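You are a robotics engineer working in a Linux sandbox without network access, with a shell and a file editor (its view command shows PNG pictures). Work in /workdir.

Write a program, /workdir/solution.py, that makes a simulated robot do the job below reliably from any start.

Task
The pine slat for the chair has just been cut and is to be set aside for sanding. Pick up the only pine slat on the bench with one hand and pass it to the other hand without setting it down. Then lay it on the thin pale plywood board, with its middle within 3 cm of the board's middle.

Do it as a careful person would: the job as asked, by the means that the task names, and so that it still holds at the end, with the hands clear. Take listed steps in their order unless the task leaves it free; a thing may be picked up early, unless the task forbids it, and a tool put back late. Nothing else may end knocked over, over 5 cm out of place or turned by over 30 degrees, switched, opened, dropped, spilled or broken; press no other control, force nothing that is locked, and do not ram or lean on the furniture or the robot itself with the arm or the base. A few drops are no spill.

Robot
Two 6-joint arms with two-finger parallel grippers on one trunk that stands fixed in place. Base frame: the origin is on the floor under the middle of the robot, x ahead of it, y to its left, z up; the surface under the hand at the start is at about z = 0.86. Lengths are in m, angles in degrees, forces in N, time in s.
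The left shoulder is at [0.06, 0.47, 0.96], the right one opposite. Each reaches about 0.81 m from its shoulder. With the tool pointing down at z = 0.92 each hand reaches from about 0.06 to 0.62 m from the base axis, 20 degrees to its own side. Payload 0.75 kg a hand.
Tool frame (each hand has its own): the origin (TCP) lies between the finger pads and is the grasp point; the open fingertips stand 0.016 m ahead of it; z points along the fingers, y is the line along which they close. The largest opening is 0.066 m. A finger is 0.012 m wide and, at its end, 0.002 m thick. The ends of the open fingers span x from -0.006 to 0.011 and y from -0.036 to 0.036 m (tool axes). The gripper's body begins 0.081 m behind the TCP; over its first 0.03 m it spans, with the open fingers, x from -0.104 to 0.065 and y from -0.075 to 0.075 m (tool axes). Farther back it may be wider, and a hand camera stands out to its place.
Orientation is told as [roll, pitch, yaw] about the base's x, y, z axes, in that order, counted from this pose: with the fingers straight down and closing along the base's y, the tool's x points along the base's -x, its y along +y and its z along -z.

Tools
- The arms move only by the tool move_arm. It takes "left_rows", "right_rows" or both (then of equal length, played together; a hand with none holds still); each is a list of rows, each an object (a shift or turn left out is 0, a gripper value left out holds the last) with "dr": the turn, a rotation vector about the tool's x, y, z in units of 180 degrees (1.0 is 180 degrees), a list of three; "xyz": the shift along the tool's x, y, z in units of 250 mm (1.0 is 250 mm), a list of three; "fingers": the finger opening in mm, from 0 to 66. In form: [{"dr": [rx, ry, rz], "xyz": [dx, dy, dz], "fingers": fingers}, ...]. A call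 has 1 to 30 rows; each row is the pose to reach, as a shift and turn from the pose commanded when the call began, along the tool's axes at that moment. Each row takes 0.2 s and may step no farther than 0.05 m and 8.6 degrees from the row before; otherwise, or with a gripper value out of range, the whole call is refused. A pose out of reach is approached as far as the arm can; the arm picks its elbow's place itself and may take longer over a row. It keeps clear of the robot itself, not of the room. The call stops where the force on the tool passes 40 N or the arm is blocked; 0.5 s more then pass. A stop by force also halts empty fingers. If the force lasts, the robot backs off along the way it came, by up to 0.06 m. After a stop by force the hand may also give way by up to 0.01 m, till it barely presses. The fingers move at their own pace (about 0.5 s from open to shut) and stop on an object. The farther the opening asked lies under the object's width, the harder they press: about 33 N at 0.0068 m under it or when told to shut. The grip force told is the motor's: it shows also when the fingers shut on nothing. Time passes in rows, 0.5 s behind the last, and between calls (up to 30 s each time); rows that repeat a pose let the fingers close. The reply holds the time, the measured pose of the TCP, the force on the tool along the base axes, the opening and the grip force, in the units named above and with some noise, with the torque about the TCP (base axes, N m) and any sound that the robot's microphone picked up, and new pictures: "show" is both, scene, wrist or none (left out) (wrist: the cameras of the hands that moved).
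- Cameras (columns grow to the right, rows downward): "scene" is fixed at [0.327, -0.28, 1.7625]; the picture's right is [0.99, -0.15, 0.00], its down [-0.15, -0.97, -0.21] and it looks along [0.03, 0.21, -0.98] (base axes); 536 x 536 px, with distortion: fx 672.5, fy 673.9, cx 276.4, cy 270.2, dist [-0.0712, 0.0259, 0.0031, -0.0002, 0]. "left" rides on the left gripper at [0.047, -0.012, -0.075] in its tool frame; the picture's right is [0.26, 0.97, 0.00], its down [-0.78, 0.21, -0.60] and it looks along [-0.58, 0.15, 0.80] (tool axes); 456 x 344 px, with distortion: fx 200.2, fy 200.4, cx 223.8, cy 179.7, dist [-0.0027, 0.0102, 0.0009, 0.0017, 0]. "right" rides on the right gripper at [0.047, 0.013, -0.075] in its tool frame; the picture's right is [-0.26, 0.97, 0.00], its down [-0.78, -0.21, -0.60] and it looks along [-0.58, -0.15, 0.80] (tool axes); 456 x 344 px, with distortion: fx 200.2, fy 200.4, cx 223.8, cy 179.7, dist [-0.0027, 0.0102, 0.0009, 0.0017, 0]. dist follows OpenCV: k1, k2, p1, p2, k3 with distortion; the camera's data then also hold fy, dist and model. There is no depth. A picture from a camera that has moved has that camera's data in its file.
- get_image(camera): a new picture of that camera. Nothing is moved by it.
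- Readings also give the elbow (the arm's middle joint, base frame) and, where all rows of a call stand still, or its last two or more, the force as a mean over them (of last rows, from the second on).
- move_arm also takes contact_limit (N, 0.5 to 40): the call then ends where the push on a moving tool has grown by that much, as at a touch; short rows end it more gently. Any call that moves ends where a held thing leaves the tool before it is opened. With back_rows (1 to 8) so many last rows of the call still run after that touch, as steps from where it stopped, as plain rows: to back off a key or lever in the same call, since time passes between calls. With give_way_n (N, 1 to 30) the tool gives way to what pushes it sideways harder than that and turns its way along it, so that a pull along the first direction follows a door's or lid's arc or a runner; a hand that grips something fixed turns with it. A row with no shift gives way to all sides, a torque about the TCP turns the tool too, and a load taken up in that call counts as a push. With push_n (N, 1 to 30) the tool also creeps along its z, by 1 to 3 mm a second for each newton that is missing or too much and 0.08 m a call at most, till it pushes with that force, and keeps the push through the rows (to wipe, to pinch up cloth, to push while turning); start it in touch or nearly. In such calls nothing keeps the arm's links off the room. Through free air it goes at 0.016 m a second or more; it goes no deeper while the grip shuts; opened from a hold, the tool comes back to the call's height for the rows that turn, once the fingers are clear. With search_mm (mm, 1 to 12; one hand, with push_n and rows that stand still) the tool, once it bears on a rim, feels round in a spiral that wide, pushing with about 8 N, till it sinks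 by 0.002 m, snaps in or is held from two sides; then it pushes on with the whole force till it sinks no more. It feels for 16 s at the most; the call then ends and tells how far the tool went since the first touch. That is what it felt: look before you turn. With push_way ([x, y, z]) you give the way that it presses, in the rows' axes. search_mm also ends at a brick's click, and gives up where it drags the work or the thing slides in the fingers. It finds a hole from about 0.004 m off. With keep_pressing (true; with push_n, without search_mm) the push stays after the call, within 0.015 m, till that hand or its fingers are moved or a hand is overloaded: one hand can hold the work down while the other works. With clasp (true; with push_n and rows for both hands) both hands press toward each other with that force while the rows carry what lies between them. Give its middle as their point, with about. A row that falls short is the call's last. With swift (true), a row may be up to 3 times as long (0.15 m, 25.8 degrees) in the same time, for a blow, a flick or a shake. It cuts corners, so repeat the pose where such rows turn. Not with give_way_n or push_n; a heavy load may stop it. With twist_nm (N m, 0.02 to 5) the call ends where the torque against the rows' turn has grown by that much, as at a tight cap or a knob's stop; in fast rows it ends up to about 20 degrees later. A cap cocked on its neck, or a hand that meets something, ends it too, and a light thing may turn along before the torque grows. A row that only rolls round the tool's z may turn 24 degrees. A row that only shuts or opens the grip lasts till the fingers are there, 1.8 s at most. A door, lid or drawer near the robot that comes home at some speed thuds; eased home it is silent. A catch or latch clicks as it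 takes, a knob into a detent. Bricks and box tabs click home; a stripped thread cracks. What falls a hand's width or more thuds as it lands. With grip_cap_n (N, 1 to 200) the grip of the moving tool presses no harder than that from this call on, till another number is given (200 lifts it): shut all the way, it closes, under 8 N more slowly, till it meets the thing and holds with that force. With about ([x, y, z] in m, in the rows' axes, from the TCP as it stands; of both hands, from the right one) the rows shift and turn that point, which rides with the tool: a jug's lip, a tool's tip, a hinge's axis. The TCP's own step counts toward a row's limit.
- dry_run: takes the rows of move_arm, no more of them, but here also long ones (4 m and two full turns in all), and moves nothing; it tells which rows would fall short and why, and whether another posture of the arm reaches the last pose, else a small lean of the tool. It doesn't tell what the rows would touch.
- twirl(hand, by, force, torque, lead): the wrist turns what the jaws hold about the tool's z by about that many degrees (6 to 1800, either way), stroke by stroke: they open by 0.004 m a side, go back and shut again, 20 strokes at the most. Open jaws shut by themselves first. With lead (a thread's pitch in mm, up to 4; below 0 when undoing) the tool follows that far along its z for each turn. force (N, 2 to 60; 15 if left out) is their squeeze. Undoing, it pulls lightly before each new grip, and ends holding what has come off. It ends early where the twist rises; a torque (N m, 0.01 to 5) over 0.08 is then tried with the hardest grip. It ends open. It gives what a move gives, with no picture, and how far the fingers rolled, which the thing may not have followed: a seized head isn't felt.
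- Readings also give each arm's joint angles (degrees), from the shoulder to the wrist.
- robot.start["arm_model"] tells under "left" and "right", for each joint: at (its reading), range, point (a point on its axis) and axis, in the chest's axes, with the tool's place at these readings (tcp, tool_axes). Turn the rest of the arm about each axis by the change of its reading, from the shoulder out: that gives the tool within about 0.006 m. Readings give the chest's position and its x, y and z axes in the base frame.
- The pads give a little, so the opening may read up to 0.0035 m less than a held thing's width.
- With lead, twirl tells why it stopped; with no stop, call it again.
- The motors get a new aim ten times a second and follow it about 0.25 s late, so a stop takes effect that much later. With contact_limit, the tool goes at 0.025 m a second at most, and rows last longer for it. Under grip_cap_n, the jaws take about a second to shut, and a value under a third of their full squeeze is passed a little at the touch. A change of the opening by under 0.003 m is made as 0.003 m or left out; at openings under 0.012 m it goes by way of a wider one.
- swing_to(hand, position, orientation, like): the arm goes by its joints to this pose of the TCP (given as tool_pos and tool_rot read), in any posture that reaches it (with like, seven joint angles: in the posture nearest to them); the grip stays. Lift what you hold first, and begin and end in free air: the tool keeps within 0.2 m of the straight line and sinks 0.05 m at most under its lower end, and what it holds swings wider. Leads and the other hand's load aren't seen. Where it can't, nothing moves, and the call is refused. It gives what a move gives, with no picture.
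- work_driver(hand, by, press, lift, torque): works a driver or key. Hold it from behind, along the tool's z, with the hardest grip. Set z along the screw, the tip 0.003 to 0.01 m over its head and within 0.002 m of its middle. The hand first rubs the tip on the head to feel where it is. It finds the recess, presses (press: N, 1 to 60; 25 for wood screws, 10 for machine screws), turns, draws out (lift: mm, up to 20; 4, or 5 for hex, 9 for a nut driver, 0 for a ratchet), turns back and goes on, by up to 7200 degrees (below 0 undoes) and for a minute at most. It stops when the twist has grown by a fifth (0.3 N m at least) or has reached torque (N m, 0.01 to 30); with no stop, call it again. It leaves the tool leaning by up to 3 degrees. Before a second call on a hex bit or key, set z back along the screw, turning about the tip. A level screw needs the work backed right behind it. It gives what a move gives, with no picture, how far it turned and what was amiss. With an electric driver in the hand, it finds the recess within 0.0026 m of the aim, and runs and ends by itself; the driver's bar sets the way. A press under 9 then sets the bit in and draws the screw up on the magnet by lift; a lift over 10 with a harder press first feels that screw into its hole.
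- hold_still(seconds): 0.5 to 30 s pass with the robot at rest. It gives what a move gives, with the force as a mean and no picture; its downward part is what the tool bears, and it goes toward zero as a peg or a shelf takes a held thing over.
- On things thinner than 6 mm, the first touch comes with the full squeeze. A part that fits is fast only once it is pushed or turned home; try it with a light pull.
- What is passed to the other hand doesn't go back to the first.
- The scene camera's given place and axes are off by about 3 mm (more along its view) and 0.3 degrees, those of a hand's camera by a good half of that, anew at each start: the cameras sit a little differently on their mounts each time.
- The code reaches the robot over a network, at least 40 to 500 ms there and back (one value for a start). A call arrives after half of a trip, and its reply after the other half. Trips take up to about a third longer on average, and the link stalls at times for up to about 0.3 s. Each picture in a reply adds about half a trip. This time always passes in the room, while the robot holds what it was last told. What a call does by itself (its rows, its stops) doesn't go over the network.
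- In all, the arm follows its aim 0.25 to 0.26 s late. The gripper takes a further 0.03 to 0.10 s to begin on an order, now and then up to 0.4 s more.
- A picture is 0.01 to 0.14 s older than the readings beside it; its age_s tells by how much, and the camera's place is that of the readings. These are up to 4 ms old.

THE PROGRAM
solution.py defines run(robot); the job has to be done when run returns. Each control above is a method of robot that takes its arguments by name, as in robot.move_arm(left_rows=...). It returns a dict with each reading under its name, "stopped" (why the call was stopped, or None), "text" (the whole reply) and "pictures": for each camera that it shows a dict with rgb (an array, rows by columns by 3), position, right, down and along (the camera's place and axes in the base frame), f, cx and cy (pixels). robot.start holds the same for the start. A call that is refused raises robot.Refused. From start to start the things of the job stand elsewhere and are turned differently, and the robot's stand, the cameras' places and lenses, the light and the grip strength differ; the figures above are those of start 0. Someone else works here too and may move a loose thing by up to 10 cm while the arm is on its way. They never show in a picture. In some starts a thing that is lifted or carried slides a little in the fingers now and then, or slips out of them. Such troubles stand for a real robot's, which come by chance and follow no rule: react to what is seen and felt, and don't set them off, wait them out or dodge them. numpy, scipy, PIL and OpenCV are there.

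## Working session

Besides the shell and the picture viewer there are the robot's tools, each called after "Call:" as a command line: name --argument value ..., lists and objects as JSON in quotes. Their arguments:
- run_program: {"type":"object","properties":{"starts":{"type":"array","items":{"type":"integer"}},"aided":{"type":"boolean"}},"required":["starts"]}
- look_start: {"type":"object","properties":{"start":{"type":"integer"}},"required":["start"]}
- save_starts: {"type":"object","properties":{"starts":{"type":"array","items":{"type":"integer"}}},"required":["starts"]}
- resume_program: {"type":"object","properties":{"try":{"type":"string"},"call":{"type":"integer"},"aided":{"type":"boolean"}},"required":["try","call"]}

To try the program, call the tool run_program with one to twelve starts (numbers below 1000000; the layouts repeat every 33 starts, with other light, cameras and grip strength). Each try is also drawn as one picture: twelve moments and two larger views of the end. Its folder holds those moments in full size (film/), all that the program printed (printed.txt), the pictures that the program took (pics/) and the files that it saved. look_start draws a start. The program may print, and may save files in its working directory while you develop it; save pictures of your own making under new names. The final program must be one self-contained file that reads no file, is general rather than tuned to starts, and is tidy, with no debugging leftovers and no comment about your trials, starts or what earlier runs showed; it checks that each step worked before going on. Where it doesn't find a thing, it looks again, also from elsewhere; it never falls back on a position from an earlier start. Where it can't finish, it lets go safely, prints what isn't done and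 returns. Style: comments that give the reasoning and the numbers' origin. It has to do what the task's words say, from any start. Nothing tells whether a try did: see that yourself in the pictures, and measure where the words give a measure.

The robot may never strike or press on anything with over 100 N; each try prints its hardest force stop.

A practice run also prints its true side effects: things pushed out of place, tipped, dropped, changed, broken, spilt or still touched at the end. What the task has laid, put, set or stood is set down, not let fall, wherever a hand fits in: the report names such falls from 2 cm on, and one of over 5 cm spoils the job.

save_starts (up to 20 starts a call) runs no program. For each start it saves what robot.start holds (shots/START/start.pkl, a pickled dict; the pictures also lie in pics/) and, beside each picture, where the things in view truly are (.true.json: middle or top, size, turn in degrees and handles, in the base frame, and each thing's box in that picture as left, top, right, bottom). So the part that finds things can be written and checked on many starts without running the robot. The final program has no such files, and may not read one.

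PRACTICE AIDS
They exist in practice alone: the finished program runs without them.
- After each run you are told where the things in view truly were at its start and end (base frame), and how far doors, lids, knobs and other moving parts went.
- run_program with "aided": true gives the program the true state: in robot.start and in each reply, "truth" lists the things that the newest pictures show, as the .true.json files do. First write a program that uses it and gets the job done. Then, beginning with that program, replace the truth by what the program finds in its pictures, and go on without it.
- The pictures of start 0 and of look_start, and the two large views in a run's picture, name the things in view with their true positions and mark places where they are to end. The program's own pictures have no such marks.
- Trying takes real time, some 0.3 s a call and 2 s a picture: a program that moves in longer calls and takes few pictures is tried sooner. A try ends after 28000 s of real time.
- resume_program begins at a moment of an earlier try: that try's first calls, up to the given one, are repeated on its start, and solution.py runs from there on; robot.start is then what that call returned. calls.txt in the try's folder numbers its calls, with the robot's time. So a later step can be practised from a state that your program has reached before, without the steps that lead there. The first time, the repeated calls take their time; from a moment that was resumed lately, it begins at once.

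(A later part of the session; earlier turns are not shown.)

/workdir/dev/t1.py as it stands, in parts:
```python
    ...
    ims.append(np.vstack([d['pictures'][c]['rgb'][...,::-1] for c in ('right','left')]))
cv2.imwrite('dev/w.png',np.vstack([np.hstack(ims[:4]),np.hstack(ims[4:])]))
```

```bash
cd /workdir; ls runs/003_start0 runs/003_start0/pics; head -c 6000 runs/003_start0/printed.txt
```

```text
runs/003_start0:
calls.txt
film
film.png
log.pkl
pics
printed.txt
solution.py

runs/003_start0/pics:
000_left.json
000_left.png
000_right.json
000_right.png
000_scene.json
000_scene.png
004_right.json
004_right.png
004_scene.json
004_scene.png
007_right.json
007_right.png
007_scene.json
007_scene.png
010_right.json
010_right.png
010_scene.json
010_scene.png
011_right.json
011_right.png
011_scene.json
011_scene.png
012_right.json
012_right.png
012_scene.json
012_scene.png
014_right.json
014_right.png
014_scene.json
014_scene.png
015_right.json
015_right.png
015_scene.json
015_scene.png
016_right.json
016_right.png
016_scene.json
016_scene.png
020_right.json
020_right.png
020_scene.json
020_scene.png
025_left.json
025_left.png
025_scene.json
025_scene.png
028_left.json
028_left.png
028_scene.json
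028_scene.png
<class 'list'>
up right t 0.9 p [ 0.327  -0.1351  1.0593] err mm [-0.7 -0.3 -0.7] rot err [-0.   0.1  0. ] F [-8.7, -10.0, -6.6] w 0.0659 0.0 None [([0.436, -0.231, 0.87], -22.0, 0, [0.86, 0.88])]
look right t 2.6 p [ 0.3775 -0.2052  1.0211] err mm [ 1.8  1.5 -8.9] rot err [-0.8  1.2  0.5] F [14.8, 11.9, 3.8] w 0.0659 0.0 None [([0.436, -0.231, 0.87], -22.0, 0, [0.86, 0.88])]
look fix right t 3.7 p [ 0.3764 -0.2066  1.0303] err mm [ 2.4  1.5 -8.6] rot err [-0.7  1.2  0.1] F [13.1, 11.3, 4.3] w 0.0659 0.0 None [([0.436, -0.231, 0.87], -22.0, 0, [0.86, 0.88])]
    resid [0.7 0.1 0.3] [ 0.1  0.1 -0.4]
look fix right t 4.7 p [ 0.3761 -0.2065  1.0304] err mm [ 2.8  1.7 -8.2] rot err [-0.4  1.2 -0.3] F [13.2, 12.8, 4.7] w 0.0659 0.2 None [([0.436, -0.231, 0.87], -22.0, 0, [0.86, 0.88])]
    resid [0.4 0.2 0.4] [ 0.3 -0.  -0.4]
pre right t 7.0 p [ 0.3766 -0.2053  0.9612] err mm [0.9 1.4 1.2] rot err [ 0.4  0.6 -0.3] F [4.9, 5.8, 3.0] w 0.0659 0.1 None [([0.436, -0.231, 0.87], -22.0, 0, [0.86, 0.88])]
pre fix right t 8.1 p [ 0.3748 -0.2069  0.9583] err mm [-0.1  1.1 -0.5] rot err [ 0.   0.3 -0.4] F [6.2, 8.8, 2.3] w 0.0659 0.1 None [([0.436, -0.231, 0.87], -22.0, 0, [0.86, 0.88])]
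    resid [-0.9 -0.2 -1.7] [-0.4 -0.3 -0.1]
pre fix right t 9.2 p [ 0.3741 -0.2071  0.9566] err mm [-1.7  0.7 -3.9] rot err [-0.3  0.3 -0.4] F [-2.5, -2.5, -3.7] w 0.0659 0.0 None [([0.436, -0.231, 0.87], -22.0, 0, [0.86, 0.88])]
    resid [-1.6 -0.4 -3.4] [-0.4  0.  -0. ]
pre2 right t 11.0 p [ 0.3759 -0.204   0.9227] err mm [0.2 2.7 7.7] rot err [ 0.8 -0.7 -0.1] F [-0.4, -1.3, 4.8] w 0.0659 0.0 None [([0.436, -0.231, 0.87], -22.0, 0, [0.86, 0.88])]
pre2 fix right t 12.2 p [ 0.3744 -0.206   0.9137] err mm [-1.2  3.3  6.4] rot err [ 1.  -0.5 -0. ] F [-2.9, -4.8, 3.6] w 0.0659 0.0 None [([0.436, -0.231, 0.87], -22.0, 0, [0.86, 0.88])]
    resid [-1.3  0.7 -1.3] [0.2 0.2 0. ]
pre2 fix right t 13.3 p [ 0.3749 -0.2076  0.9128] err mm [-2.   2.4  4.2] rot err [ 0.8 -0.2 -0. ] F [-4.7, -5.9, 1.3] w 0.0659 0.0 None [([0.436, -0.231, 0.87], -22.0, 0, [0.86, 0.88])]
    resid [-0.8 -0.9 -2.2] [-0.2  0.3  0. ]
down right t 15.3 p [ 0.3767 -0.206   0.8864] err mm [-0.2  4.   7.8] rot err [ 0.9 -0.3 -0. ] F [0.3, 1.2, 5.9] w 0.0659 0.1 None [([0.436, -0.231, 0.87], -22.0, 0, [0.86, 0.88])]
touch right t 17.4 p [ 0.3766 -0.2063  0.8784] err mm [-0.3  3.7 29.8] rot err [ 0.9 -0.7 -0.2] F [-0.6, -1.0, 0.2] w 0.0659 0.0 stopped in row 4 (right hand): the force on the tool changed by as much as was asked; the commanded pose now lies on the row's line, as far along as the tool got [([0.436, -0.231, 0.87], -22.0, 0, [0.86, 0.88])]
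time_s: 17.4
left_tool_pos: [0.3349, 0.1155, 1.0179]
left_tool_rot: [0.9, 0.6, -0.1]
left_contact_force: [7.7, -8.0, 6.8]
left_ft_torque: [0.26, 0.17, 0.02]
left_gripper_width: 0.0659
left_grip_force: 0.0
left_joint angles: [52.2, 18.7, 0.0, 72.7, -0.1, 89.7, 52.1]
left_elbow: [0.153, 0.349, 1.2251]
right_tool_pos: [0.3766, -0.2063, 0.8784]
right_tool_rot: [0.0, -30.2, -22.2]
right_contact_force: [-0.6, -1.0, 0.2]
right_ft_torque: [0.45, -0.16, 0.24]
right_gripper_width: 0.0659
right_grip_force: 0.0
right_joint angles: [53.4, 15.4, 0.0, 112.0, -38.6, 51.3, 99.9]
right_elbow: [0.142, -0.3599, 1.233]
right joints allow a turn about the tool's z of: [70.0, -270.0]
chest position: [-0.0001, -0.0, 0.9599]
chest axes: [[1.0, 0.0, 0.0001], [0.0, 1.0, 0.0], [-0.0001, 0.0, 1.0]]
stopped in row 4 (right hand): the force on the tool changed by as much as was asked; the commanded pose now lies on the row's line, as far along as the tool got
back right t 18.8 p [ 0.375  -0.2081  0.8791] err mm [-1.6 -1.8 -2.3] rot err [-0.9  0.8  0. ] F [-5.1, -6.8, -3.2] w 0.0659 0.0 None [([0.436, -0.231, 0.87], -22.0, 0, [0.86, 0.88])]
close right t 20.7 p [ 0.3752 -0.2083  0.8794] err mm [-1.4 -2.  -2. ] rot err [-1.1  0.9  0.2] F [-2.4, -2.1, 0.4] w 0.0374 33.0 None [([0.434, -0.238, 0.87], -21.0, 1, [0.86, 0.881])]
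lift right t 22.7 p [ 0.374  -0.2101  0.9183] err mm [ -2.6  -3.8 -13.1] rot err [-2.2  1.6  0.1] F [1.8, 1.3, -10.1] w 0.0374 33.0 None [([0.432, -0.241, 0.907], -22.0, 3, [0.891, 0.923])]
lift right t 24.8 p [ 0.3761 -0.2077  0.9672] err mm [ -0.5  -1.4 -14.2] rot err [-2.2  1.7  0.2] F [1.0, 2.8, -9.8] w 0.0374 33.6 None [([0.433, -0.239, 0.955], -22.0, 3, [0.938, 0.972])]
hand right t 29.8 p [ 0.3986 -0.1678  0.9805] err mm [-1.4 -2.8  0.5] rot err [-0.7  0.5  0.1] F [-12.9, -5.8, -4.2] w 0.0374 33.4 None [([0.395, -0.115, 0.965], 93.0, 6, [0.945, 0.985])]
hand fix right t 30.9 p [ 0.401  -0.1663  0.9813] err mm [-0.4 -4.1  1.8] rot err [-0.9  0.7  0.3] F [-6.6, -5.3, 0.7] w 0.0374 33.2 None [([0.397, -0.113, 0.967], 93.0, 5, [0.948, 0.985])]
    resid [ 1.  -1.3  1.3] [-0.2  0.2  0.2]
hand fix right t 32.1 p [ 0.4021 -0.1639  0.9809] err mm [ 1.7 -3.   2.7] rot err [-0.8  0.5  0.2] F [-0.8, -1.5, 1.7] w 0.0374 33.2 None [([0.399, -0.111, 0.966], 93.0, 5, [0.948, 0.984])]
    resid [2.1 1.1 0.9] [ 0.1 -0.2 -0.1]
up left t 34.0 p [0.3325 0.1197 1.1007] err mm [-2.   3.7  0.7] rot err [-0.3 -0.3  0.1] F [-14.6, 17.8, -12.7] w 0.0659 0.0 None [([0.399, -0.111, 0.966], 93.0, 5, [0.948, 0.984])]
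lpre left t 38.0 p [0.3971 0.0276 1.0622] err mm [-2.9  2.6  2.2] rot err [0.1 0.  0.2] F [-17.6, 16.2, -9.5] w 0.0659 0.0 None [([0.398, -0.111, 0.965], 93.0, 5, [0.947, 0.983])]
lpre fix left t 39.1 p [0.4002 0.0247 1.0593] err mm [-2.7  2.3  1.5] rot err [0.1 0.1 0.1] F [-17.7, 17.1, -9.8] w 0.0659 0.1 None [([0.398, -0.111, 0.965], 93.0, 5, [0.947, 0.983])]
    resid [ 0.2 -0.3 -0.7] [ 0.   0.1 -0.1]
lpre fix left t 40.2 p [0.4009 0.0245 1.0604] err mm [-1.8  1.8  1.9] rot err [-0.1  0.  -0.3] F [-18.0, 16.9, -9.5] w 0.0659 0.1 None [([0.398, -0.111, 0.965], 93.0, 5, [0.946, 0.983])]
    resid [ 0.9 -0.5  0.4] [-0.2 -0.1 -0.4]
lpre2 left t 41.9 p [ 0.3995 -0.0307  1.0214] err mm [-0.5  4.3  1.4] rot err [ 0.1  0.3 -0. ] F [-17.2, 22.5, -7.8] w 0.0659 0.1 None [([0.398, -0.111, 0.964], 93.0, 5, [0.946, 0.983])]
lpre2 fix left t 43.
```

View /workdir/runs/003_start0/film.png

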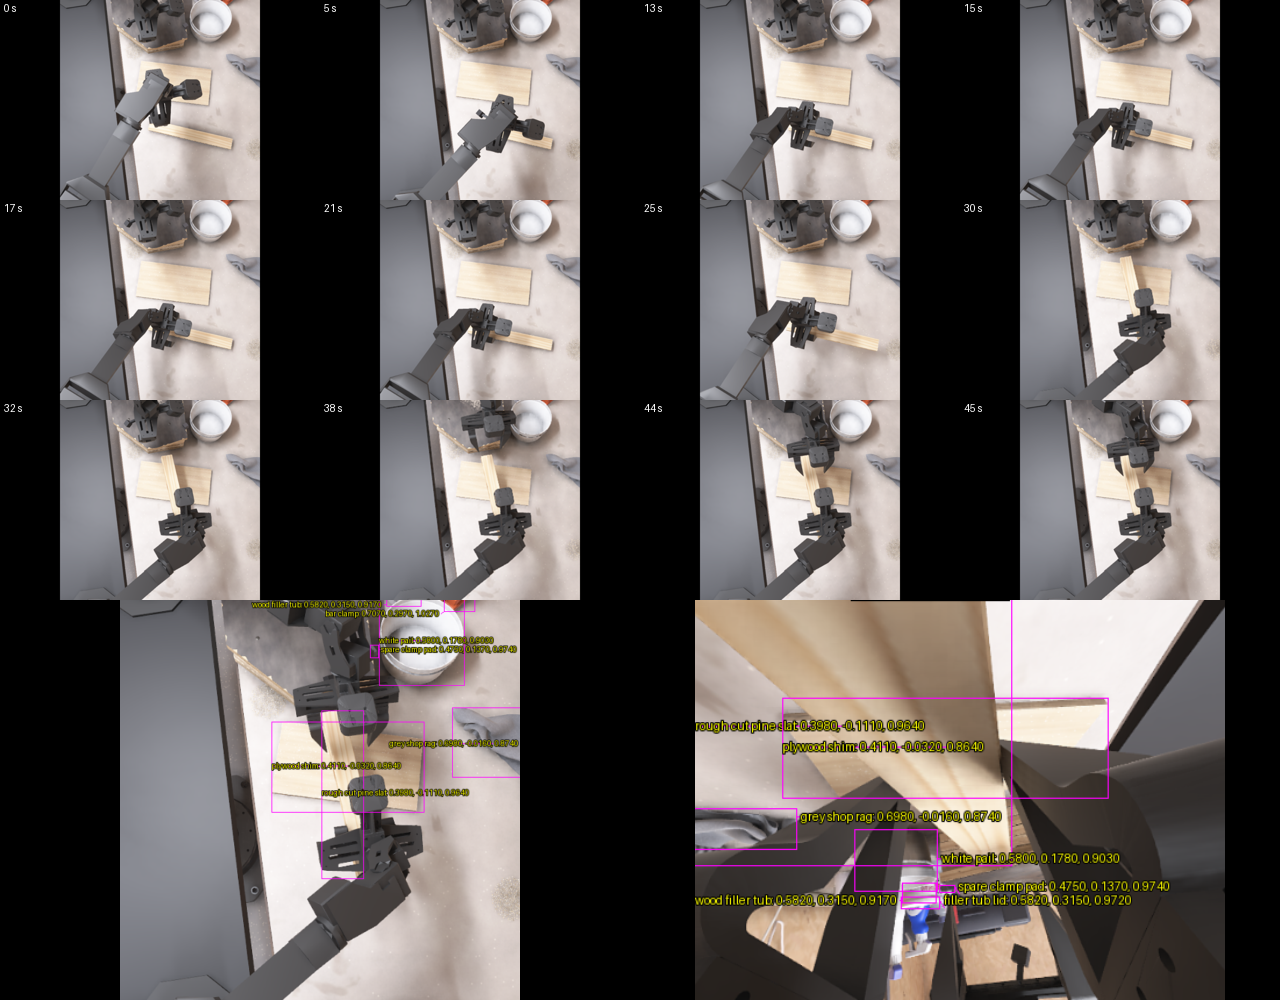

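```bash
cd /workdir; cat > dev/mont.py <<'E'
import sys,glob,cv2,numpy as np,os
def mont(files,out,cols=4,size=None):
    ims=[]
    for f in files:
        im=cv2.imread(f) if isinstance(f,str) else f
        im=cv2.resize(im,size or (456,344)) if (size or im.shape[:2]!=(344,456)) else im.copy()
        if isinstance(f,str): cv2.putText(im,os.path.basename(f)[:-4],(4,16),0,0.55,(0,0,255),2)
        ims.append(im)
    while len(ims)%cols: ims.append(np.zeros_like(ims[0]))
    cv2.imwrite(out,np.vstack([np.hstack(ims[i:i+cols]) for i in range(0,len(ims),cols)]))
if __name__=='__main__':
    mont(sys.argv[1:],'dev/w.png')
E
python3 dev/mont.py runs/003_start0/pics/{004,007,010,012,014,016,020}_right.png runs/003_start0/pics/{025,028}_left.png runs/003_start0/pics/{020,028}_scene.png
```

```text
(no output)
```

View /workdir/dev/w.png

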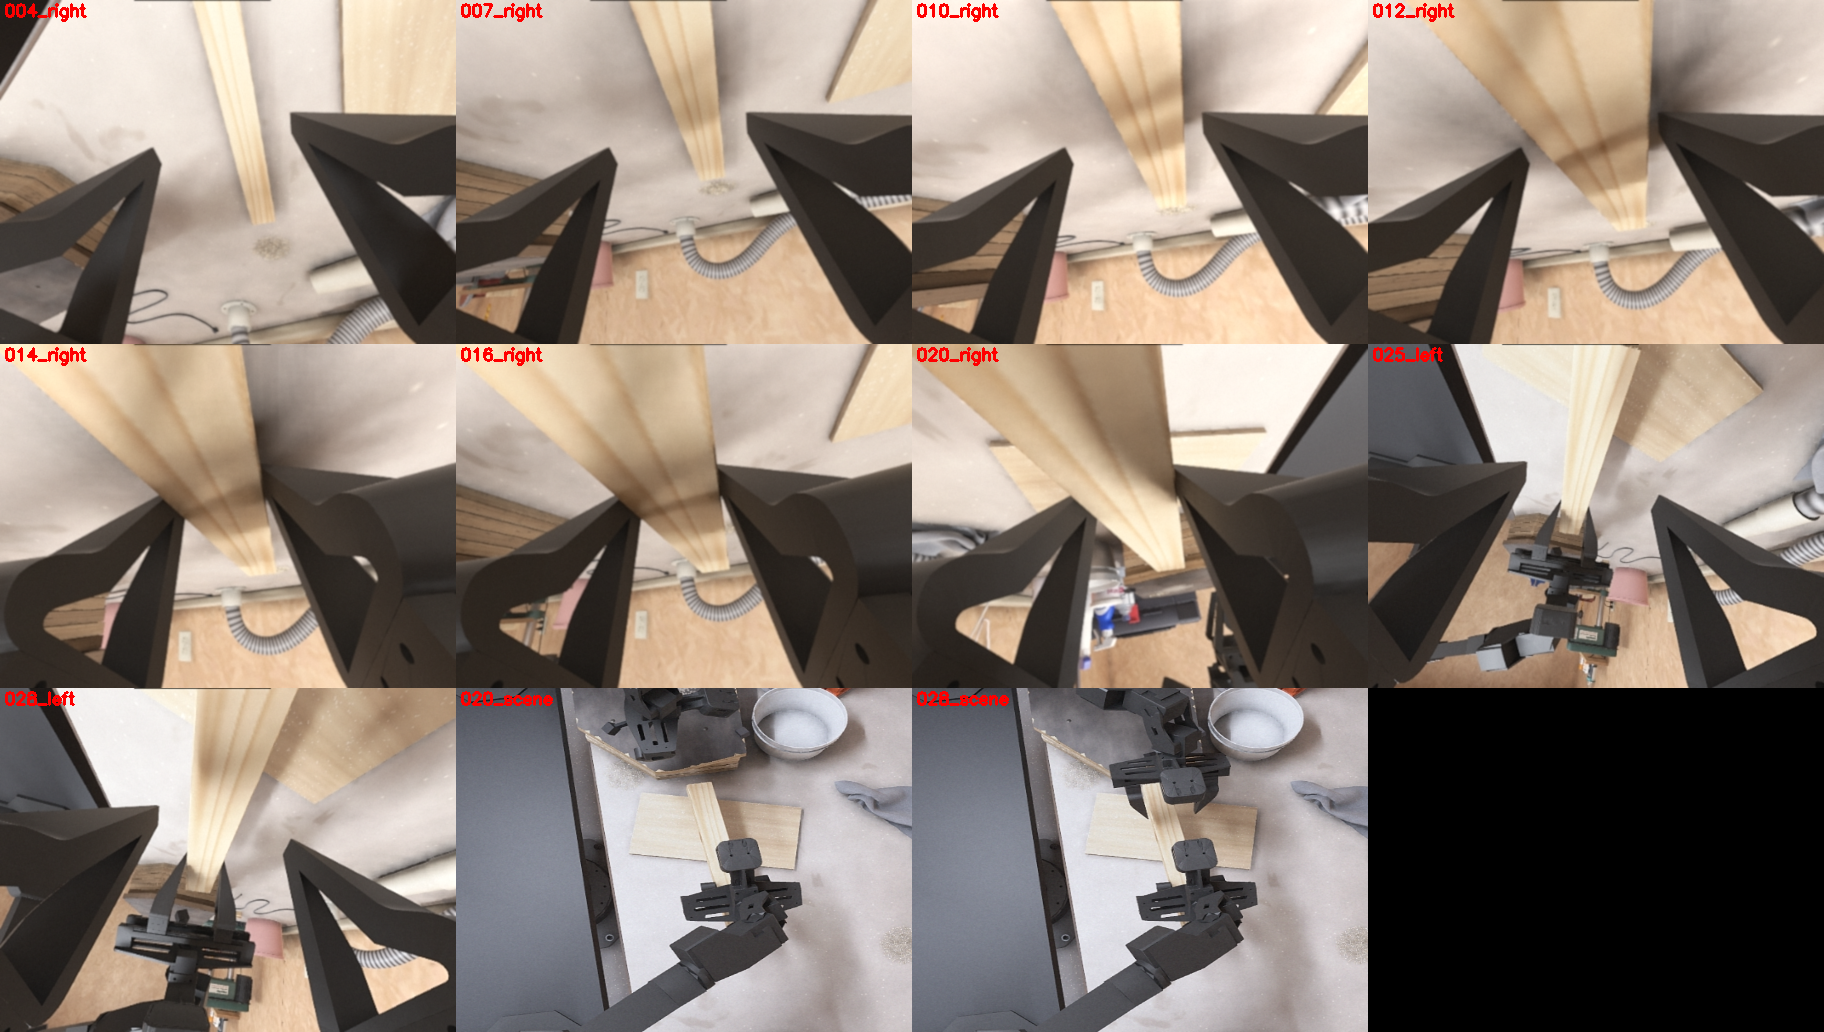

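```bash
cd /workdir; cat > dev/common.py <<'E'
import pickle, json, numpy as np, cv2, glob, os
def start(s): return pickle.load(open(f'shots/{s}/start.pkl','rb'))
def truth(s):
    t=json.load(open(f'shots/{s}/pics/000_scene.true.json'))['things']
    return [x for x in t if 'pine slat' in x['name']][0],[x for x in t if 'plywood shim' in x['name']][0]
def proj(p,P):
    R=np.array([p['right'],p['down'],p['along']]); q=(np.asarray(P)-p['position'])@R.T
    x=q[...,0]/q[...,2]; y=q[...,1]/q[...,2]; k1,k2,p1,p2,k3=p['dist']; r=x*x+y*y; g=1+k1*r+k2*r*r+k3*r**3
    return np.stack([p['f']*(x*g+2*p1*x*y+p2*(r+2*x*x))+p['cx'],p['fy']*(y*g+p1*(r+2*y*y)+2*p2*x*y)+p['cy']],-1)
def rect(t,grow=0):
    a=np.radians(t['yaw']); u=np.array([np.cos(a),np.sin(a),0]); v=np.array([-u[1],u[0],0]); c=np.array(t['centre'],float); c[2]=t['foot_top_z'][1]
    return np.array([c+i*u*(t['size'][0]/2+grow)+j*v*(t['size'][1]/2+grow) for i,j in((1,1),(1,-1),(-1,-1),(-1,1))])
def mask(p,t,grow=0):
    m=np.zeros(p['rgb'].shape[:2],np.uint8); cv2.fillPoly(m,[proj(p,rect(t,grow)).round().astype(np.int32)],1); return m>0
E
cat > dev/t2.py <<'E'
import sys; sys.path.insert(0,'dev')
from common import *
from mont import mont
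out=[]
for s in range(40):
    p=start(s)['pictures']['scene']; sl,bo=truth(s)
    im=cv2.GaussianBlur(p['rgb'].astype(np.float32),(0,0),1); L=np.log(im+10); ok=im.mean(2)>110
    gb=L[...,1]-L[...,2]; rg=L[...,0]-L[...,1]
    ms=mask(p,sl,-.006)&ok; mb=mask(p,bo,-.01)&ok; mr=(mask(p,sl,.08)|mask(p,bo,.03))&~mask(p,sl,.012)&~mask(p,bo,.012)&ok
    f=lambda a,m:np.percentile(a[m],[5,50,95]).round(2)
    if s%3==1: print(s,'gb',f(gb,ms),f(gb,mb),f(gb,mr),'rg',f(rg,ms),f(rg,mb),f(rg,mr),'L',f(L[...,1],ms)[1],f(L[...,1],mb)[1],f(L[...,1],mr)[1])
    if s in (0,4,9,14,16,20,22,25,27,29,30,31):
        w=gb-0.5*rg; w-=np.median(w[mr])
        out.append(cv2.cvtColor(np.clip(60+w*900,0,255).astype(np.uint8),cv2.COLOR_GRAY2BGR))
mont(out,'dev/w.png',4,(400,400))
E
python3 dev/t2.py
```

```text
1 gb [0.05 0.14 0.18] [0.08 0.11 0.15] [-0.01  0.01  0.03] rg [0.02 0.1  0.13] [0.04 0.08 0.11] [0.   0.04 0.06] L 5.31 5.36 5.33
4 gb [0.01 0.11 0.15] [0.06 0.08 0.11] [-0.02 -0.01  0.01] rg [0.   0.08 0.12] [0.04 0.06 0.1 ] [-0.    0.03  0.06] L 5.46 5.5 5.45
7 gb [0.09 0.16 0.19] [0.1  0.12 0.13] [0.01 0.03 0.05] rg [0.06 0.12 0.15] [0.07 0.09 0.11] [0.03 0.06 0.09] L 5.26 5.38 5.23
10 gb [0.11 0.17 0.21] [0.07 0.09 0.14] [0.01 0.04 0.07] rg [0.07 0.14 0.17] [0.04 0.06 0.12] [0.03 0.07 0.11] L 5.29 5.45 5.34
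13 gb [0.03 0.06 0.1 ] [0.06 0.08 0.1 ] [-0.01 -0.01  0.  ] rg [-0.    0.01  0.05] [0.02 0.04 0.07] [-0.01  0.01  0.03] L 5.57 5.51 5.51
16 gb [0.06 0.12 0.16] [0.07 0.1  0.12] [-0.02 -0.    0.01] rg [0.02 0.08 0.11] [0.03 0.07 0.09] [-0.    0.03  0.05] L 5.16 5.2 5.13
19 gb [0.08 0.11 0.13] [0.11 0.13 0.15] [0.01 0.03 0.05] rg [0.07 0.08 0.09] [0.09 0.1  0.13] [0.04 0.06 0.08] L 5.45 5.39 5.39
22 gb [-0.02  0.17  0.21] [0.09 0.13 0.18] [-0.    0.03  0.06] rg [0.   0.14 0.17] [0.   0.12 0.15] [-0.    0.08  0.11] L 5.33 5.44 5.4
25 gb [0.07 0.11 0.14] [0.03 0.1  0.13] [-0.02  0.01  0.02] rg [0.   0.01 0.07] [-0.    0.03  0.08] [-0.01  0.01  0.02] L 5.56 5.54 5.51
28 gb [0.07 0.11 0.14] [0.08 0.1  0.13] [0.   0.02 0.04] rg [0.03 0.07 0.1 ] [0.03 0.08 0.11] [0.02 0.05 0.07] L 5.5 5.49 5.47
31 gb [0.1  0.13 0.16] [0.1  0.13 0.16] [0.01 0.02 0.04] rg [0.04 0.07 0.1 ] [0.04 0.09 0.11] [0.01 0.03 0.04] L 5.28 5.18 5.22
34 gb [0.02 0.08 0.11] [0.06 0.09 0.13] [-0.03 -0.01  0.  ] rg [-0.01  0.    0.04] [-0.    0.04  0.06] [-0.03 -0.02 -0.  ] L 5.54 5.43 5.47
37 gb [0.09 0.11 0.14] [0.11 0.12 0.13] [0.01 0.01 0.03] rg [0.05 0.08 0.11] [0.08 0.09 0.11] [0.03 0.05 0.06] L 5.48 5.43 5.43
```

View /workdir/dev/w.png

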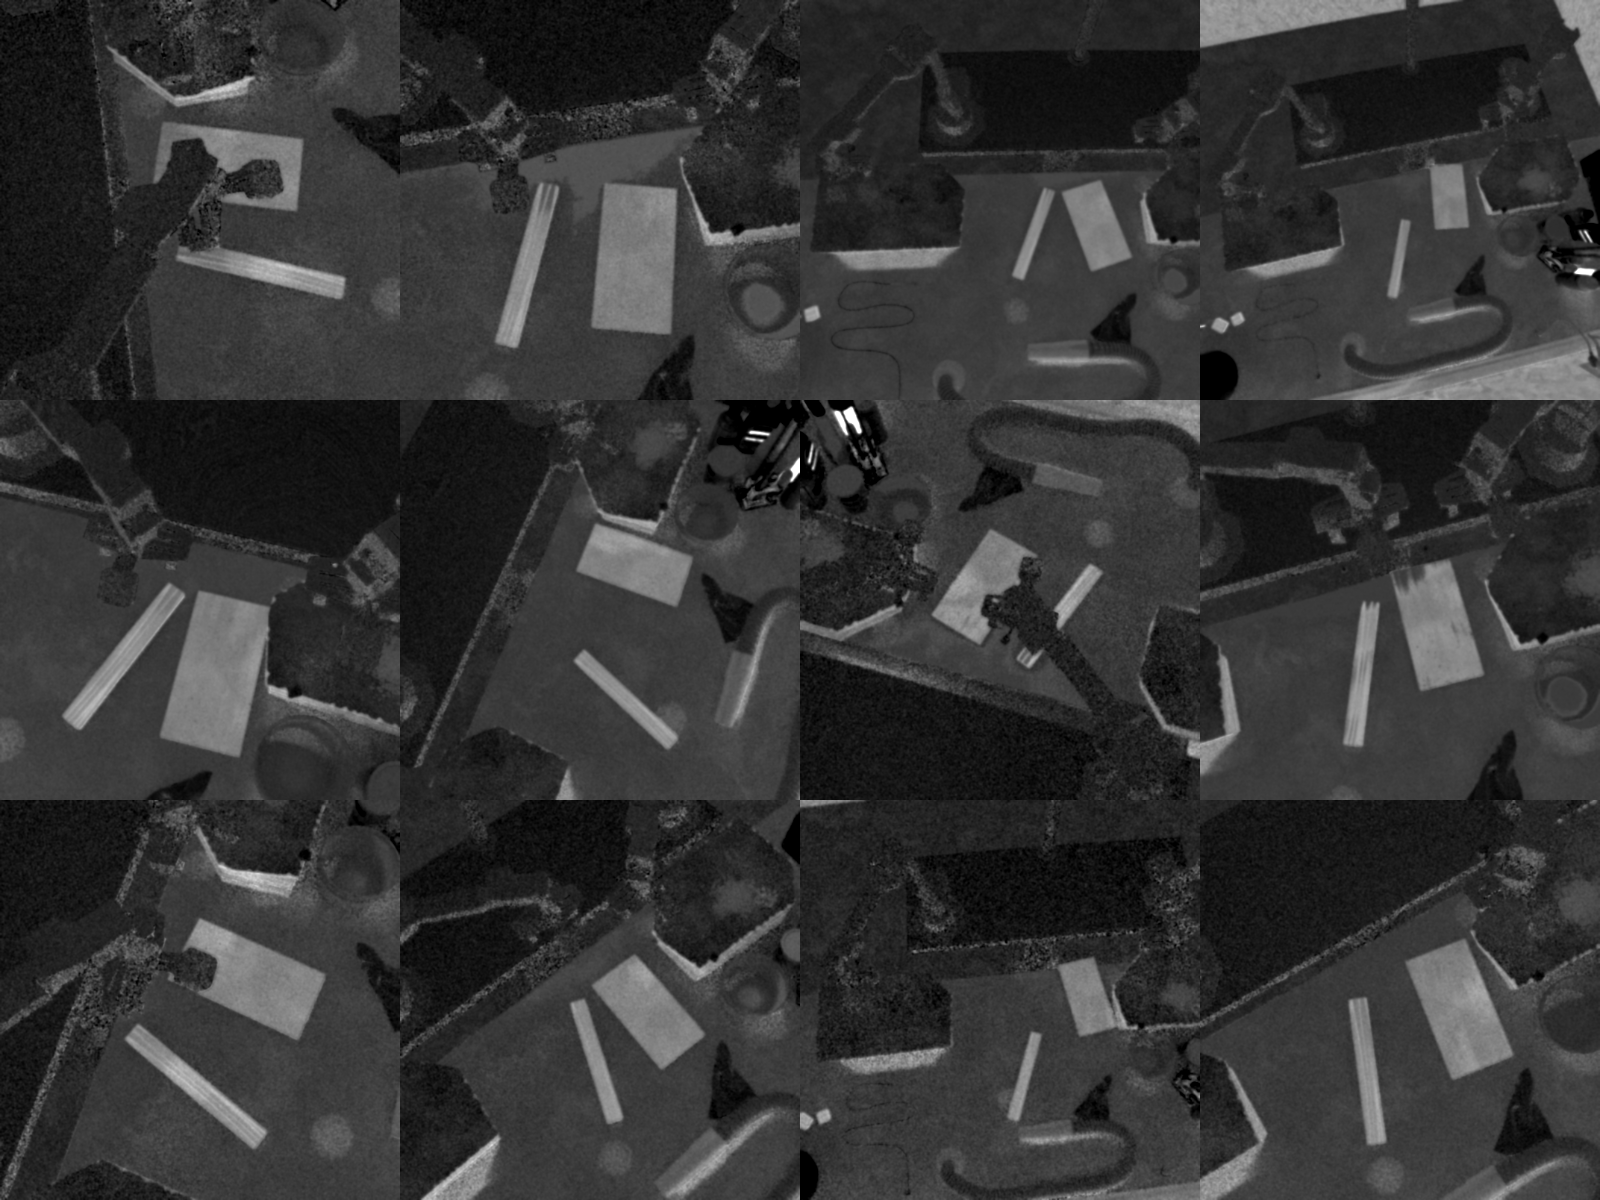

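```bash
cd /workdir; cat > dev/vis.py <<'E'
import cv2, numpy as np
from scipy.spatial.transform import Rotation
BENCH_Z=0.86
SLAT=np.array([0.30,0.038,0.020]); BOARD=np.array([0.27,0.14,0.009])
UP=np.array([0.,0,1])
def turn(yaw): return Rotation.from_euler('z',yaw,degrees=True).as_matrix()
class Box:
    def __init__(self, centre, axes, size, score=0.0):
        self.centre=np.asarray(centre,float); self.axes=axes; self.size=size; self.score=score
    def point(self,local): return self.centre+np.asarray(local)@self.axes.T
    @property
    def yaw(self): return np.degrees(np.arctan2(self.axes[1,0],self.axes[0,0]))
def ramp(v,lo,hi): return np.clip((v-lo)/(hi-lo),0,1)
class View:
    def __init__(self,pic):
        self.pic=pic
        self.place=np.array(pic['position'],float)
        self.axes=np.array([pic['right'],pic['down'],pic['along']],float)
        logs=np.log(cv2.GaussianBlur(pic['rgb'].astype(np.float32),(0,0),0.9)+10)
        r,g,b=cv2.split(logs)
        yellow=(g-b)-0.5*(r-g); light=logs.mean(2)
        light-=np.percentile(light,85)
        yellow-=np.percentile(yellow[light>-0.35],25)
        wood=ramp(yellow,0.02,0.05)*ramp(light,-0.9,-0.6)
        self.layers=cv2.merge([yellow,light,wood.astype(np.float32)])
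    def project(self,P):
        q=(P-self.place)@self.axes.T
        z=np.maximum(q[...,2],1e-3); x=q[...,0]/z; y=q[...,1]/z
        k1,k2,p1,p2,k3=self.pic['dist']; r=np.minimum(x*x+y*y,2.0); g=1+r*(k1+r*(k2+r*k3))
        return np.stack([self.pic['f']*(x*g+2*p1*x*y+p2*(r+2*x*x))+self.pic['cx'],self.pic['fy']*(y*g+p1*(r+2*y*y)+2*p2*x*y)+self.pic['cy']],-1)
    def inside(self,px,m=0):
        h,w=self.layers.shape[:2]
        return (px[...,0]>=m)&(px[...,0]<=w-1-m)&(px[...,1]>=m)&(px[...,1]<=h-1-m)
    def sample(self,px):
        flat=px.reshape(-1,px.shape[-2],2).astype(np.float32)
        return cv2.remap(self.layers,flat,None,cv2.INTER_LINEAR,borderMode=cv2.BORDER_REPLICATE).reshape(px.shape[:-1]+(3,))
    def edge(self,px,out,reach):
        a=self.sample(px-reach*out); b=self.sample(px+reach*out)
        d=a-b
        col=np.maximum(d[...,0],0); col=col/(col+0.03)*ramp(b[...,1],-1.2,-0.8)
        lum=np.abs(d[...,1]); lum=lum/(lum+0.10)
        deep=self.sample(px-(reach+2)*out)[...,2]; far=self.sample(px+(reach+3)*out)[...,2]
        return (np.maximum(col,0.8*lum)+0.3*(1-far))*(0.15+0.85*deep)*self.inside(px)/1.3
def unit(v): return v/np.maximum(np.linalg.norm(v,axis=-1,keepdims=True),1e-9)
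def outline(view,centres,axes,size,dim,stations):
    """pixels and outward normals along two opposite edges"""
    other=1-dim
    eye=np.einsum('nij,ni->nj',axes,view.place-centres)
    pts=np.zeros((len(centres),2,len(stations),3))
    sign=np.array([1.,-1])
    pts[...,dim]=stations
    pts[...,other]=sign[:,None]*size[other]/2
    pts[...,2]=np.where(eye[:,other,None]*sign>size[other]/2,-size[2]/2,size[2]/2)[...,None]
    px=view.project(centres[:,None,None]+pts@axes.transpose(0,2,1)[:,None])
    t=unit(px[:,:,-1]-px[:,:,0]); n=np.stack([t[...,1],-t[...,0]],-1)
    mid=px.mean(2); n*=np.sign(np.sum(n*(mid-mid[:,::-1]),-1,keepdims=True))
    return px,n[:,:,None]
def fit(view,guess,sd,pivot=0.0,span=None):
    """sd: along, across, up (m), roll, pitch, yaw (deg)"""
    rng=np.random.default_rng(0); size=guess.size
    lo,hi=span or (-size[0]/2+0.02,size[0]/2-0.02)
    line=np.linspace(lo,hi,200)
    px=view.project(guess.point(np.outer(line,[1,0,0])+[0,0,size[2]/2]))
    seen=view.inside(px,8)
    if seen.sum()<20: return Box(guess.centre,guess.axes,size)
    run=np.r_[0,np.cumsum(np.linalg.norm(np.diff(px[seen],axis=0),axis=1)**0.7)]
    stations=np.interp(np.linspace(0,run[-1],24),run,line[seen])
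    arm=np.array([pivot,0,0]); scale=np.r_[sd[1:3],np.radians(sd[3:])]
    def poses(x):
        d=x*scale
        axes=guess.axes@Rotation.from_rotvec(d[:,2:]).as_matrix()
        return guess.point(arm)+d[:,:2]@guess.axes[:,1:].T-axes@arm,axes
    def merit(x,reach):
        px,n=outline(view,*poses(x),size,0,stations)
        return view.edge(px,n,reach).mean((1,2))
    x=rng.normal(0,1.5,(3000,5))
    for reach in (7,6,5,4,3,2.5,2,1.5,1.5,1.5,1.5):
        m=merit(x,reach)-0.004*(x*x).sum(1)
        best=x[np.argsort(-m)[:80]]
        a,b,c=rng.integers(0,80,(3,700))
        x=np.vstack([best,best[a]+0.6*(best[b]-best[c])+rng.normal(0,0.004*reach,(700,5))])
    x=best[:10].mean(0,keepdims=True)
    (centre,),(axes,)=poses(x)
    box=Box(centre,axes,size)
    px,n=outline(view,centre[None],axes[None],size,0,stations)
    box.sides=view.edge(px,n,2).mean(2)[0]
    box.score=box.sides.mean(); box.x=x[0]
    sh=np.arange(-3*sd[0],3*sd[0],0.0005)
    px,n=outline(view,centre+np.outer(sh,axes[:,0]),np.tile(axes,(len(sh),1,1)),size,1,np.linspace(-0.4,0.4,9)*size[1])
    e=view.edge(px,n,1.5).mean(2)
    k=np.argmax(e.sum(1)-0.02*(sh/sd[0])**2)
    box.ends=e[k]; box.shift=sh[k]
    if e[k].max()>0.25: box.centre=centre+sh[k]*axes[:,0]
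    return box
def draw(view,box,im,col=(0,0,255),k=1):
    s=box.size/2
    for z in (1,-1):
        c=np.array([[1,1,z],[1,-1,z],[-1,-1,z],[-1,1,z],[1,1,z]])*s
        P=np.vstack([np.linspace(c[i],c[i+1],60 if i%2 else 12) for i in range(4)])
        W=box.point(P); ok=((W-view.place)@view.axes[2])>0.01
        px=view.project(W[ok])
        for p in px[::1 if z>0 else 3]:
            if view.inside(p): cv2.circle(im,tuple(((p+.5)*k-.5).round().astype(int)),0 if k==1 else 1,col,-1)
    return im
CELL=0.004
def search(view,size,top):
    n=300; mid=np.array([0.5,-0.1]); best=(-9,)
    g=(np.arange(n)-n/2)*CELL; uv=np.stack(np.meshgrid(g,g),-1)
    L,W=[int(round(s/CELL))|1 for s in size[:2]]
    px=view.project(np.dstack([mid+uv,np.full((n,n),top)]))
    lay=view.sample(px); wood=(lay[...,2]*ramp(lay[...,1],-0.6,-0.35)*view.inside(px)).astype(np.float32)
    for yaw in range(-90,90,3):
        M=cv2.getRotationMatrix2D((n/2,n/2),yaw,1); w=cv2.warpAffine(wood,M,(n,n))
        body=cv2.blur(w,(L,W-2)); side=cv2.blur(w,(L,4)); end=cv2.blur(w,(4,W))
        a=W//2+5; b=L//2+5
        s=body-np.maximum(np.roll(side,a,0),np.roll(side,-a,0))*0.7-0.15*(np.roll(end,b,1)+np.roll(end,-b,1))
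        i,j=np.unravel_index(s.argmax(),s.shape)
        if s[i,j]>best[0]: best=(s[i,j],yaw,mid+turn(yaw)[:2,:2]@uv[i,j])
    return Box(np.r_[best[2],top-size[2]/2],turn(best[1]),size,best[0])
E
cat > dev/t3.py <<'E'
import sys,time; sys.path.insert(0,'dev')
from common import *
from vis import *
np.set_printoptions(precision=2,suppress=True,linewidth=200)
for s in range(40):
    v=View(start(s)['pictures']['scene']); o=f'{s:2d}'
    t0=time.time()
    for t,size in zip(truth(s),(SLAT,BOARD)):
        g=search(v,size,BENCH_Z+size[2]); b=fit(v,g,[0.006,0.004,0,0,0,2])
        ty=t['yaw']+(90 if size is BOARD else 0)
        o+=f" | {g.score:.2f} {b.sides} {b.ends} err {((b.centre-t['centre'])[:2]*1000).round(0)} {(b.yaw-ty+90)%180-90:.1f}"
    print(o,'%.1fs'%(time.time()-t0))
E
python3 dev/t3.py
```

```text
 0 | 0.91 [0.66 0.77] [0.72 0.5 ] err [-4.  6.] 0.7 | 0.50 [0.75 0.43] [0.71 0.57] err [-3.  5.] -0.4 0.3s
 1 | 0.98 [0.79 0.78] [0.73 0.7 ] err [ 0. -4.] 0.0 | 0.95 [0.77 0.75] [0.75 0.46] err [ 1. -5.] 0.5 0.3s
 2 | 0.99 [0.76 0.81] [0.77 0.72] err [-1.  1.] 0.0 | 0.98 [0.75 0.75] [0.75 0.72] err [-1.  1.] 0.0 0.3s
 3 | 0.98 [0.79 0.78] [0.73 0.74] err [ 6. -1.] -0.1 | 0.98 [0.76 0.75] [0.73 0.71] err [ 7. -1.] -0.1 0.3s
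 4 | 0.91 [0.81 0.77] [0.74 0.51] err [ 3. -3.] -0.1 | 0.92 [0.76 0.75] [0.74 0.72] err [ 4. -3.] 0.4 0.3s
 5 | 0.98 [0.76 0.73] [0.75 0.7 ] err [-0. -6.] -0.1 | 0.98 [0.74 0.75] [0.73 0.73] err [-1. -6.] 0.6 0.3s
 6 | 0.90 [0.79 0.76] [0.6  0.75] err [ 2. -5.] -0.5 | 0.96 [0.75 0.75] [0.72 0.73] err [ 5. -4.] 0.7 0.3s
 7 | 0.98 [0.83 0.77] [0.75 0.71] err [-0.  2.] 0.0 | 0.97 [0.74 0.75] [0.73 0.72] err [2. 1.] -0.3 0.3s
 8 | 0.84 [0.76 0.75] [0.64 0.74] err [-0.  0.] 0.0 | 0.94 [0.7  0.74] [0.71 0.73] err [-0.  1.] 0.7 0.3s
 9 | 0.89 [0.78 0.78] [0.72 0.61] err [-1. -0.] 0.1 | 0.90 [0.76 0.75] [0.71 0.69] err [-2. -0.] -0.5 0.3s
10 | 0.81 [0.73 0.72] [0.72 0.06] err [ 3. -2.] 1.0 | 0.96 [0.73 0.68] [0.76 0.7 ] err [ 1. -2.] 0.1 0.3s
11 | 0.96 [0.73 0.75] [0.7  0.67] err [ 3. -2.] 0.5 | 0.96 [0.69 0.71] [0.72 0.66] err [ 3. -3.] 1.3 0.3s
12 | 0.88 [0.73 0.71] [0.69 0.62] err [ -9. -12.] -0.1 | 0.91 [0.74 0.71] [0.74 0.73] err [ -8. -11.] 0.9 0.3s
13 | 0.91 [0.74 0.73] [0.73 0.58] err [-1.  4.] -0.2 | 0.90 [0.72 0.72] [0.74 0.68] err [-1.  3.] 1.6 0.3s
14 | 0.91 [0.74 0.76] [0.67 0.72] err [-2. -6.] -0.0 | 0.97 [0.76 0.74] [0.73 0.75] err [-2. -4.] -1.1 0.3s
15 | 0.77 [0.29 0.65] [0.1  0.08] err [578. 230.] -62.8 | 0.97 [0.76 0.75] [0.72 0.69] err [ 0. -1.] -0.2 0.3s
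16 | 0.98 [0.82 0.78] [0.75 0.71] err [ 7. -0.] 0.6 | 0.96 [0.74 0.75] [0.77 0.71] err [ 5. -1.] 1.0 0.3s
17 | 0.91 [0.76 0.77] [0.59 0.7 ] err [-5.  2.] -0.5 | 0.97 [0.76 0.76] [0.72 0.76] err [-5.  3.] -0.4 0.3s
18 | 0.97 [0.73 0.71] [0.73 0.68] err [-4. -3.] 0.1 | 0.96 [0.73 0.72] [0.74 0.7 ] err [-4. -2.] 2.4 0.3s
19 | 0.86 [0.77 0.73] [0.63 0.72] err [1. 6.] 0.1 | 0.97 [0.75 0.76] [0.74 0.73] err [-0.  7.] -0.8 0.3s
20 | 0.92 [0.76 0.78] [0.73 0.74] err [-4. -7.] -0.3 | 0.99 [0.76 0.75] [0.73 0.74] err [-2. -6.] 0.3 0.3s
21 | 0.91 [0.74 0.73] [0.62 0.66] err [-0. -2.] -0.2 | 0.97 [0.71 0.72] [0.72 0.64] err [ 2. -3.] 0.1 0.3s
22 | 0.64 [0.33 0.63] [0.15 0.24] err [598.  69.] -56.5 | 0.81 [0.64 0.24] [0.72 0.75] err [-3.  5.] -0.1 0.3s
23 | 0.89 [0.77 0.75] [0.69 0.7 ] err [3. 2.] 0.0 | 0.89 [0.74 0.74] [0.71 0.7 ] err [3. 3.] 0.4 0.3s
24 | 0.93 [0.77 0.77] [0.58 0.69] err [ 4. -1.] 0.5 | 0.98 [0.76 0.75] [0.7  0.71] err [3. 0.] 0.4 0.3s
25 | 0.98 [0.81 0.77] [0.74 0.51] err [3. 2.] -0.2 | 0.92 [0.76 0.75] [0.75 0.4 ] err [1. 1.] 1.0 0.3s
26 | 0.93 [0.78 0.77] [0.64 0.71] err [-1.  1.] -0.1 | 0.99 [0.75 0.75] [0.73 0.74] err [1. 0.] 0.2 0.3s
27 | 0.99 [0.8  0.79] [0.73 0.72] err [ 2. -4.] -0.1 | 0.83 [0.77 0.63] [0.75 0.45] err [ 1. -2.] 0.1 0.3s
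28 | 0.89 [0.77 0.75] [0.65 0.71] err [-5. -3.] -0.4 | 0.87 [0.74 0.73] [0.71 0.67] err [-3. -2.] -0.9 0.3s
29 | 0.99 [0.79 0.78] [0.76 0.74] err [ 3. -3.] -0.0 | 0.98 [0.76 0.76] [0.74 0.72] err [ 5. -2.] 0.4 0.3s
30 | 0.72 [0.77 0.73] [0.58 0.75] err [ 0. -8.] 0.1 | 0.89 [0.72 0.73] [0.71 0.76] err [ 0. -9.] -1.7 0.3s
31 | 0.99 [0.79 0.78] [0.74 0.73] err [4. 1.] 0.2 | 0.96 [0.78 0.75] [0.75 0.72] err [4. 0.] 0.3 0.3s
32 | 0.94 [0.76 0.76] [0.72 0.72] err [-1.  2.] -0.1 | 0.98 [0.75 0.74] [0.72 0.63] err [-1.  3.] 0.1 0.3s
33 | 0.98 [0.82 0.78] [0.73 0.72] err [1. 2.] 0.1 | 0.97 [0.78 0.74] [0.74 0.65] err [1. 2.] -0.1 0.3s
34 | 0.92 [0.72 0.75] [0.71 0.54] err [-1. -1.] 0.9 | 0.88 [0.76 0.75] [0.72 0.53] err [-2. -1.] 1.0 0.3s
35 | 0.97 [0.78 0.8 ] [0.74 0.76] err [0. 1.] 0.1 | 0.98 [0.76 0.78] [0.73 0.73] err [ 1. -0.] 0.4 0.3s
36 | 0.94 [0.73 0.71] [0.62 0.65] err [ 2. -0.] -0.2 | 0.90 [0.71 0.74] [0.73 0.7 ] err [3. 0.] -0.5 0.3s
37 | 0.99 [0.78 0.77] [0.75 0.71] err [-5. -2.] 0.1 | 0.99 [0.76 0.75] [0.76 0.73] err [-5.  0.] 0.4 0.3s
38 | 0.99 [0.78 0.77] [0.74 0.7 ] err [-5.  7.] 0.0 | 0.99 [0.76 0.76] [0.74 0.74] err [-7. 10.] 0.3 0.3s
39 | 0.85 [0.76 0.73] [0.59 0.7 ] err [-5. -8.] -0.7 | 0.92 [0.7  0.66] [0.72 0.62] err [ -5. -10.] 1.4 0.3s
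```

```bash
cd /workdir; cat > dev/t4.py <<'E'
import sys,time; sys.path.insert(0,'dev')
from common import *
from vis import *
from mont import mont
np.set_printoptions(precision=1,suppress=True,linewidth=200)
log=pickle.load(open('runs/003_start0/log.pkl','rb')); ims=[]
R0=np.diag([-1.,1,-1])
for tag,l in log:
    for h in ('right','left'):
        if h not in l.get('pictures',{}) or (tag=='start' and h=='left'): continue
        t=[t for t in l['truth'] if 'pine slat' in t['name']][0]
        v=View(l['pictures'][h]); g=Box(t['centre'],turn(t['yaw']+(180 if h=='left' else 0)),SLAT)
        b=fit(v,g,[0.012,0.01,0.008,2,4,4],pivot=-0.065,span=(-0.13,0.13) if h=='right' else (-0.13,0.05))
        p=np.array(l[h+'_tool_pos']); R=Rotation.from_euler('xyz',l[h+'_tool_rot'],degrees=True).as_matrix()@R0
        print(tag,h,(b.sides*100),b.ends*100,'shift',round(b.shift*1000),'tcp in slat',(p-b.centre)@b.axes*1000,'tool ypr',Rotation.from_matrix(b.axes.T@R@R0).as_euler('ZYX',degrees=True),'slat err',(b.point([-.065,0,0])-g.point([-.065,0,0]))@g.axes*1000,Rotation.from_matrix(g.axes.T@b.axes).as_euler('ZYX',degrees=True))
        im=l['pictures'][h]['rgb'][...,::-1].copy(); draw(v,g,im,(255,0,0)); draw(v,b,im); ims.append(im)
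mont(ims,'dev/w.png')
E
python3 dev/t4.py
```

```text
start right [78.8 76.7] [71.9 68.6] shift -8 tcp in slat [-127.2   36.6  172.2] tool ypr [22.6  0.8 -0.8] slat err [-8.5 13.2  4.4] [-0.4 -0.3  0.5]
look fix right [72.2 74.4] [75.6  0. ] shift -3 tcp in slat [-62.6 -11.5 154.4] tool ypr [ 0.1 -0.3  0.2] slat err [-3. 12.  6.] [-0.5  0.4  0.1]
pre fix right [75.  77.6] [66.5  0. ] shift -15 tcp in slat [-52.5 -10.9  84.8] tool ypr [ -0.4 -30.8  -0.5] slat err [-15.    9.8   2. ] [0.7 0.7 0.1]
pre2 fix right [75.1 78.6] [45.3  0. ] shift 6 tcp in slat [-72.9  -8.   43.5] tool ypr [  0.7 -31.6  -2.7] slat err [ 6.   8.3 -0.6] [0.6 1.8 1.9]
down right [67.5 79.5] [70.6  0. ] shift 6 tcp in slat [-70.7  -6.   19. ] tool ypr [ -0.8 -30.5   0.1] slat err [ 6.   7.  -2.7] [ 0.7  0.7 -0.3]
touch right [67.7 79.4] [72.8  0. ] shift -1 tcp in slat [-63.   -5.8  10.7] tool ypr [ -0.8 -30.7  -0.3] slat err [-1.5  6.5 -2.3] [0.8 0.5 0.3]
close right [64.2 69.8] [73.8  0. ] shift 3 tcp in slat [-68.6   0.4  12.3] tool ypr [ -1.8 -30.3  -0.6] slat err [ 3.   6.2 -2.9] [ 1.1  0.6 -0.8]
lift right [69.6 69.1] [71.7  0. ] shift 8 tcp in slat [-73.4   0.6  11.4] tool ypr [  1.4 -32.1  -5. ] slat err [ 7.5  6.8 -0.5] [1.  2.7 1.6]
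lift right [70.2 66.9] [45.3  0. ] shift 5 tcp in slat [-70.    0.7  11. ] tool ypr [  2.5 -32.1  -6.6] slat err [5.  7.6 0.9] [0.9 2.8 2.9]
hand fix right [49.2 61.8] [64.7  0. ] shift 10 tcp in slat [-62.8   0.5  11.7] tool ypr [ -1.  -31.6  -0.4] slat err [ 9.5 -0.7  3.3] [-1.9  1.5  0.2]
lpre fix left [65.6 64.5] [63.3  7.4] shift 23 tcp in slat [-161.     5.4   99.6] tool ypr [ -3.4 -32.    0.9] slat err [22.5  2.8 -7.3] [-0.5  1.9 -0.6]
lpre2 fix left [63.8 64.3] [66.9  0. ] shift -2 tcp in slat [-69.9   4.   60.8] tool ypr [ -2.7 -28.3   1.1] slat err [-2.   1.8 -6.3] [-0.7 -1.7 -0.7]
```

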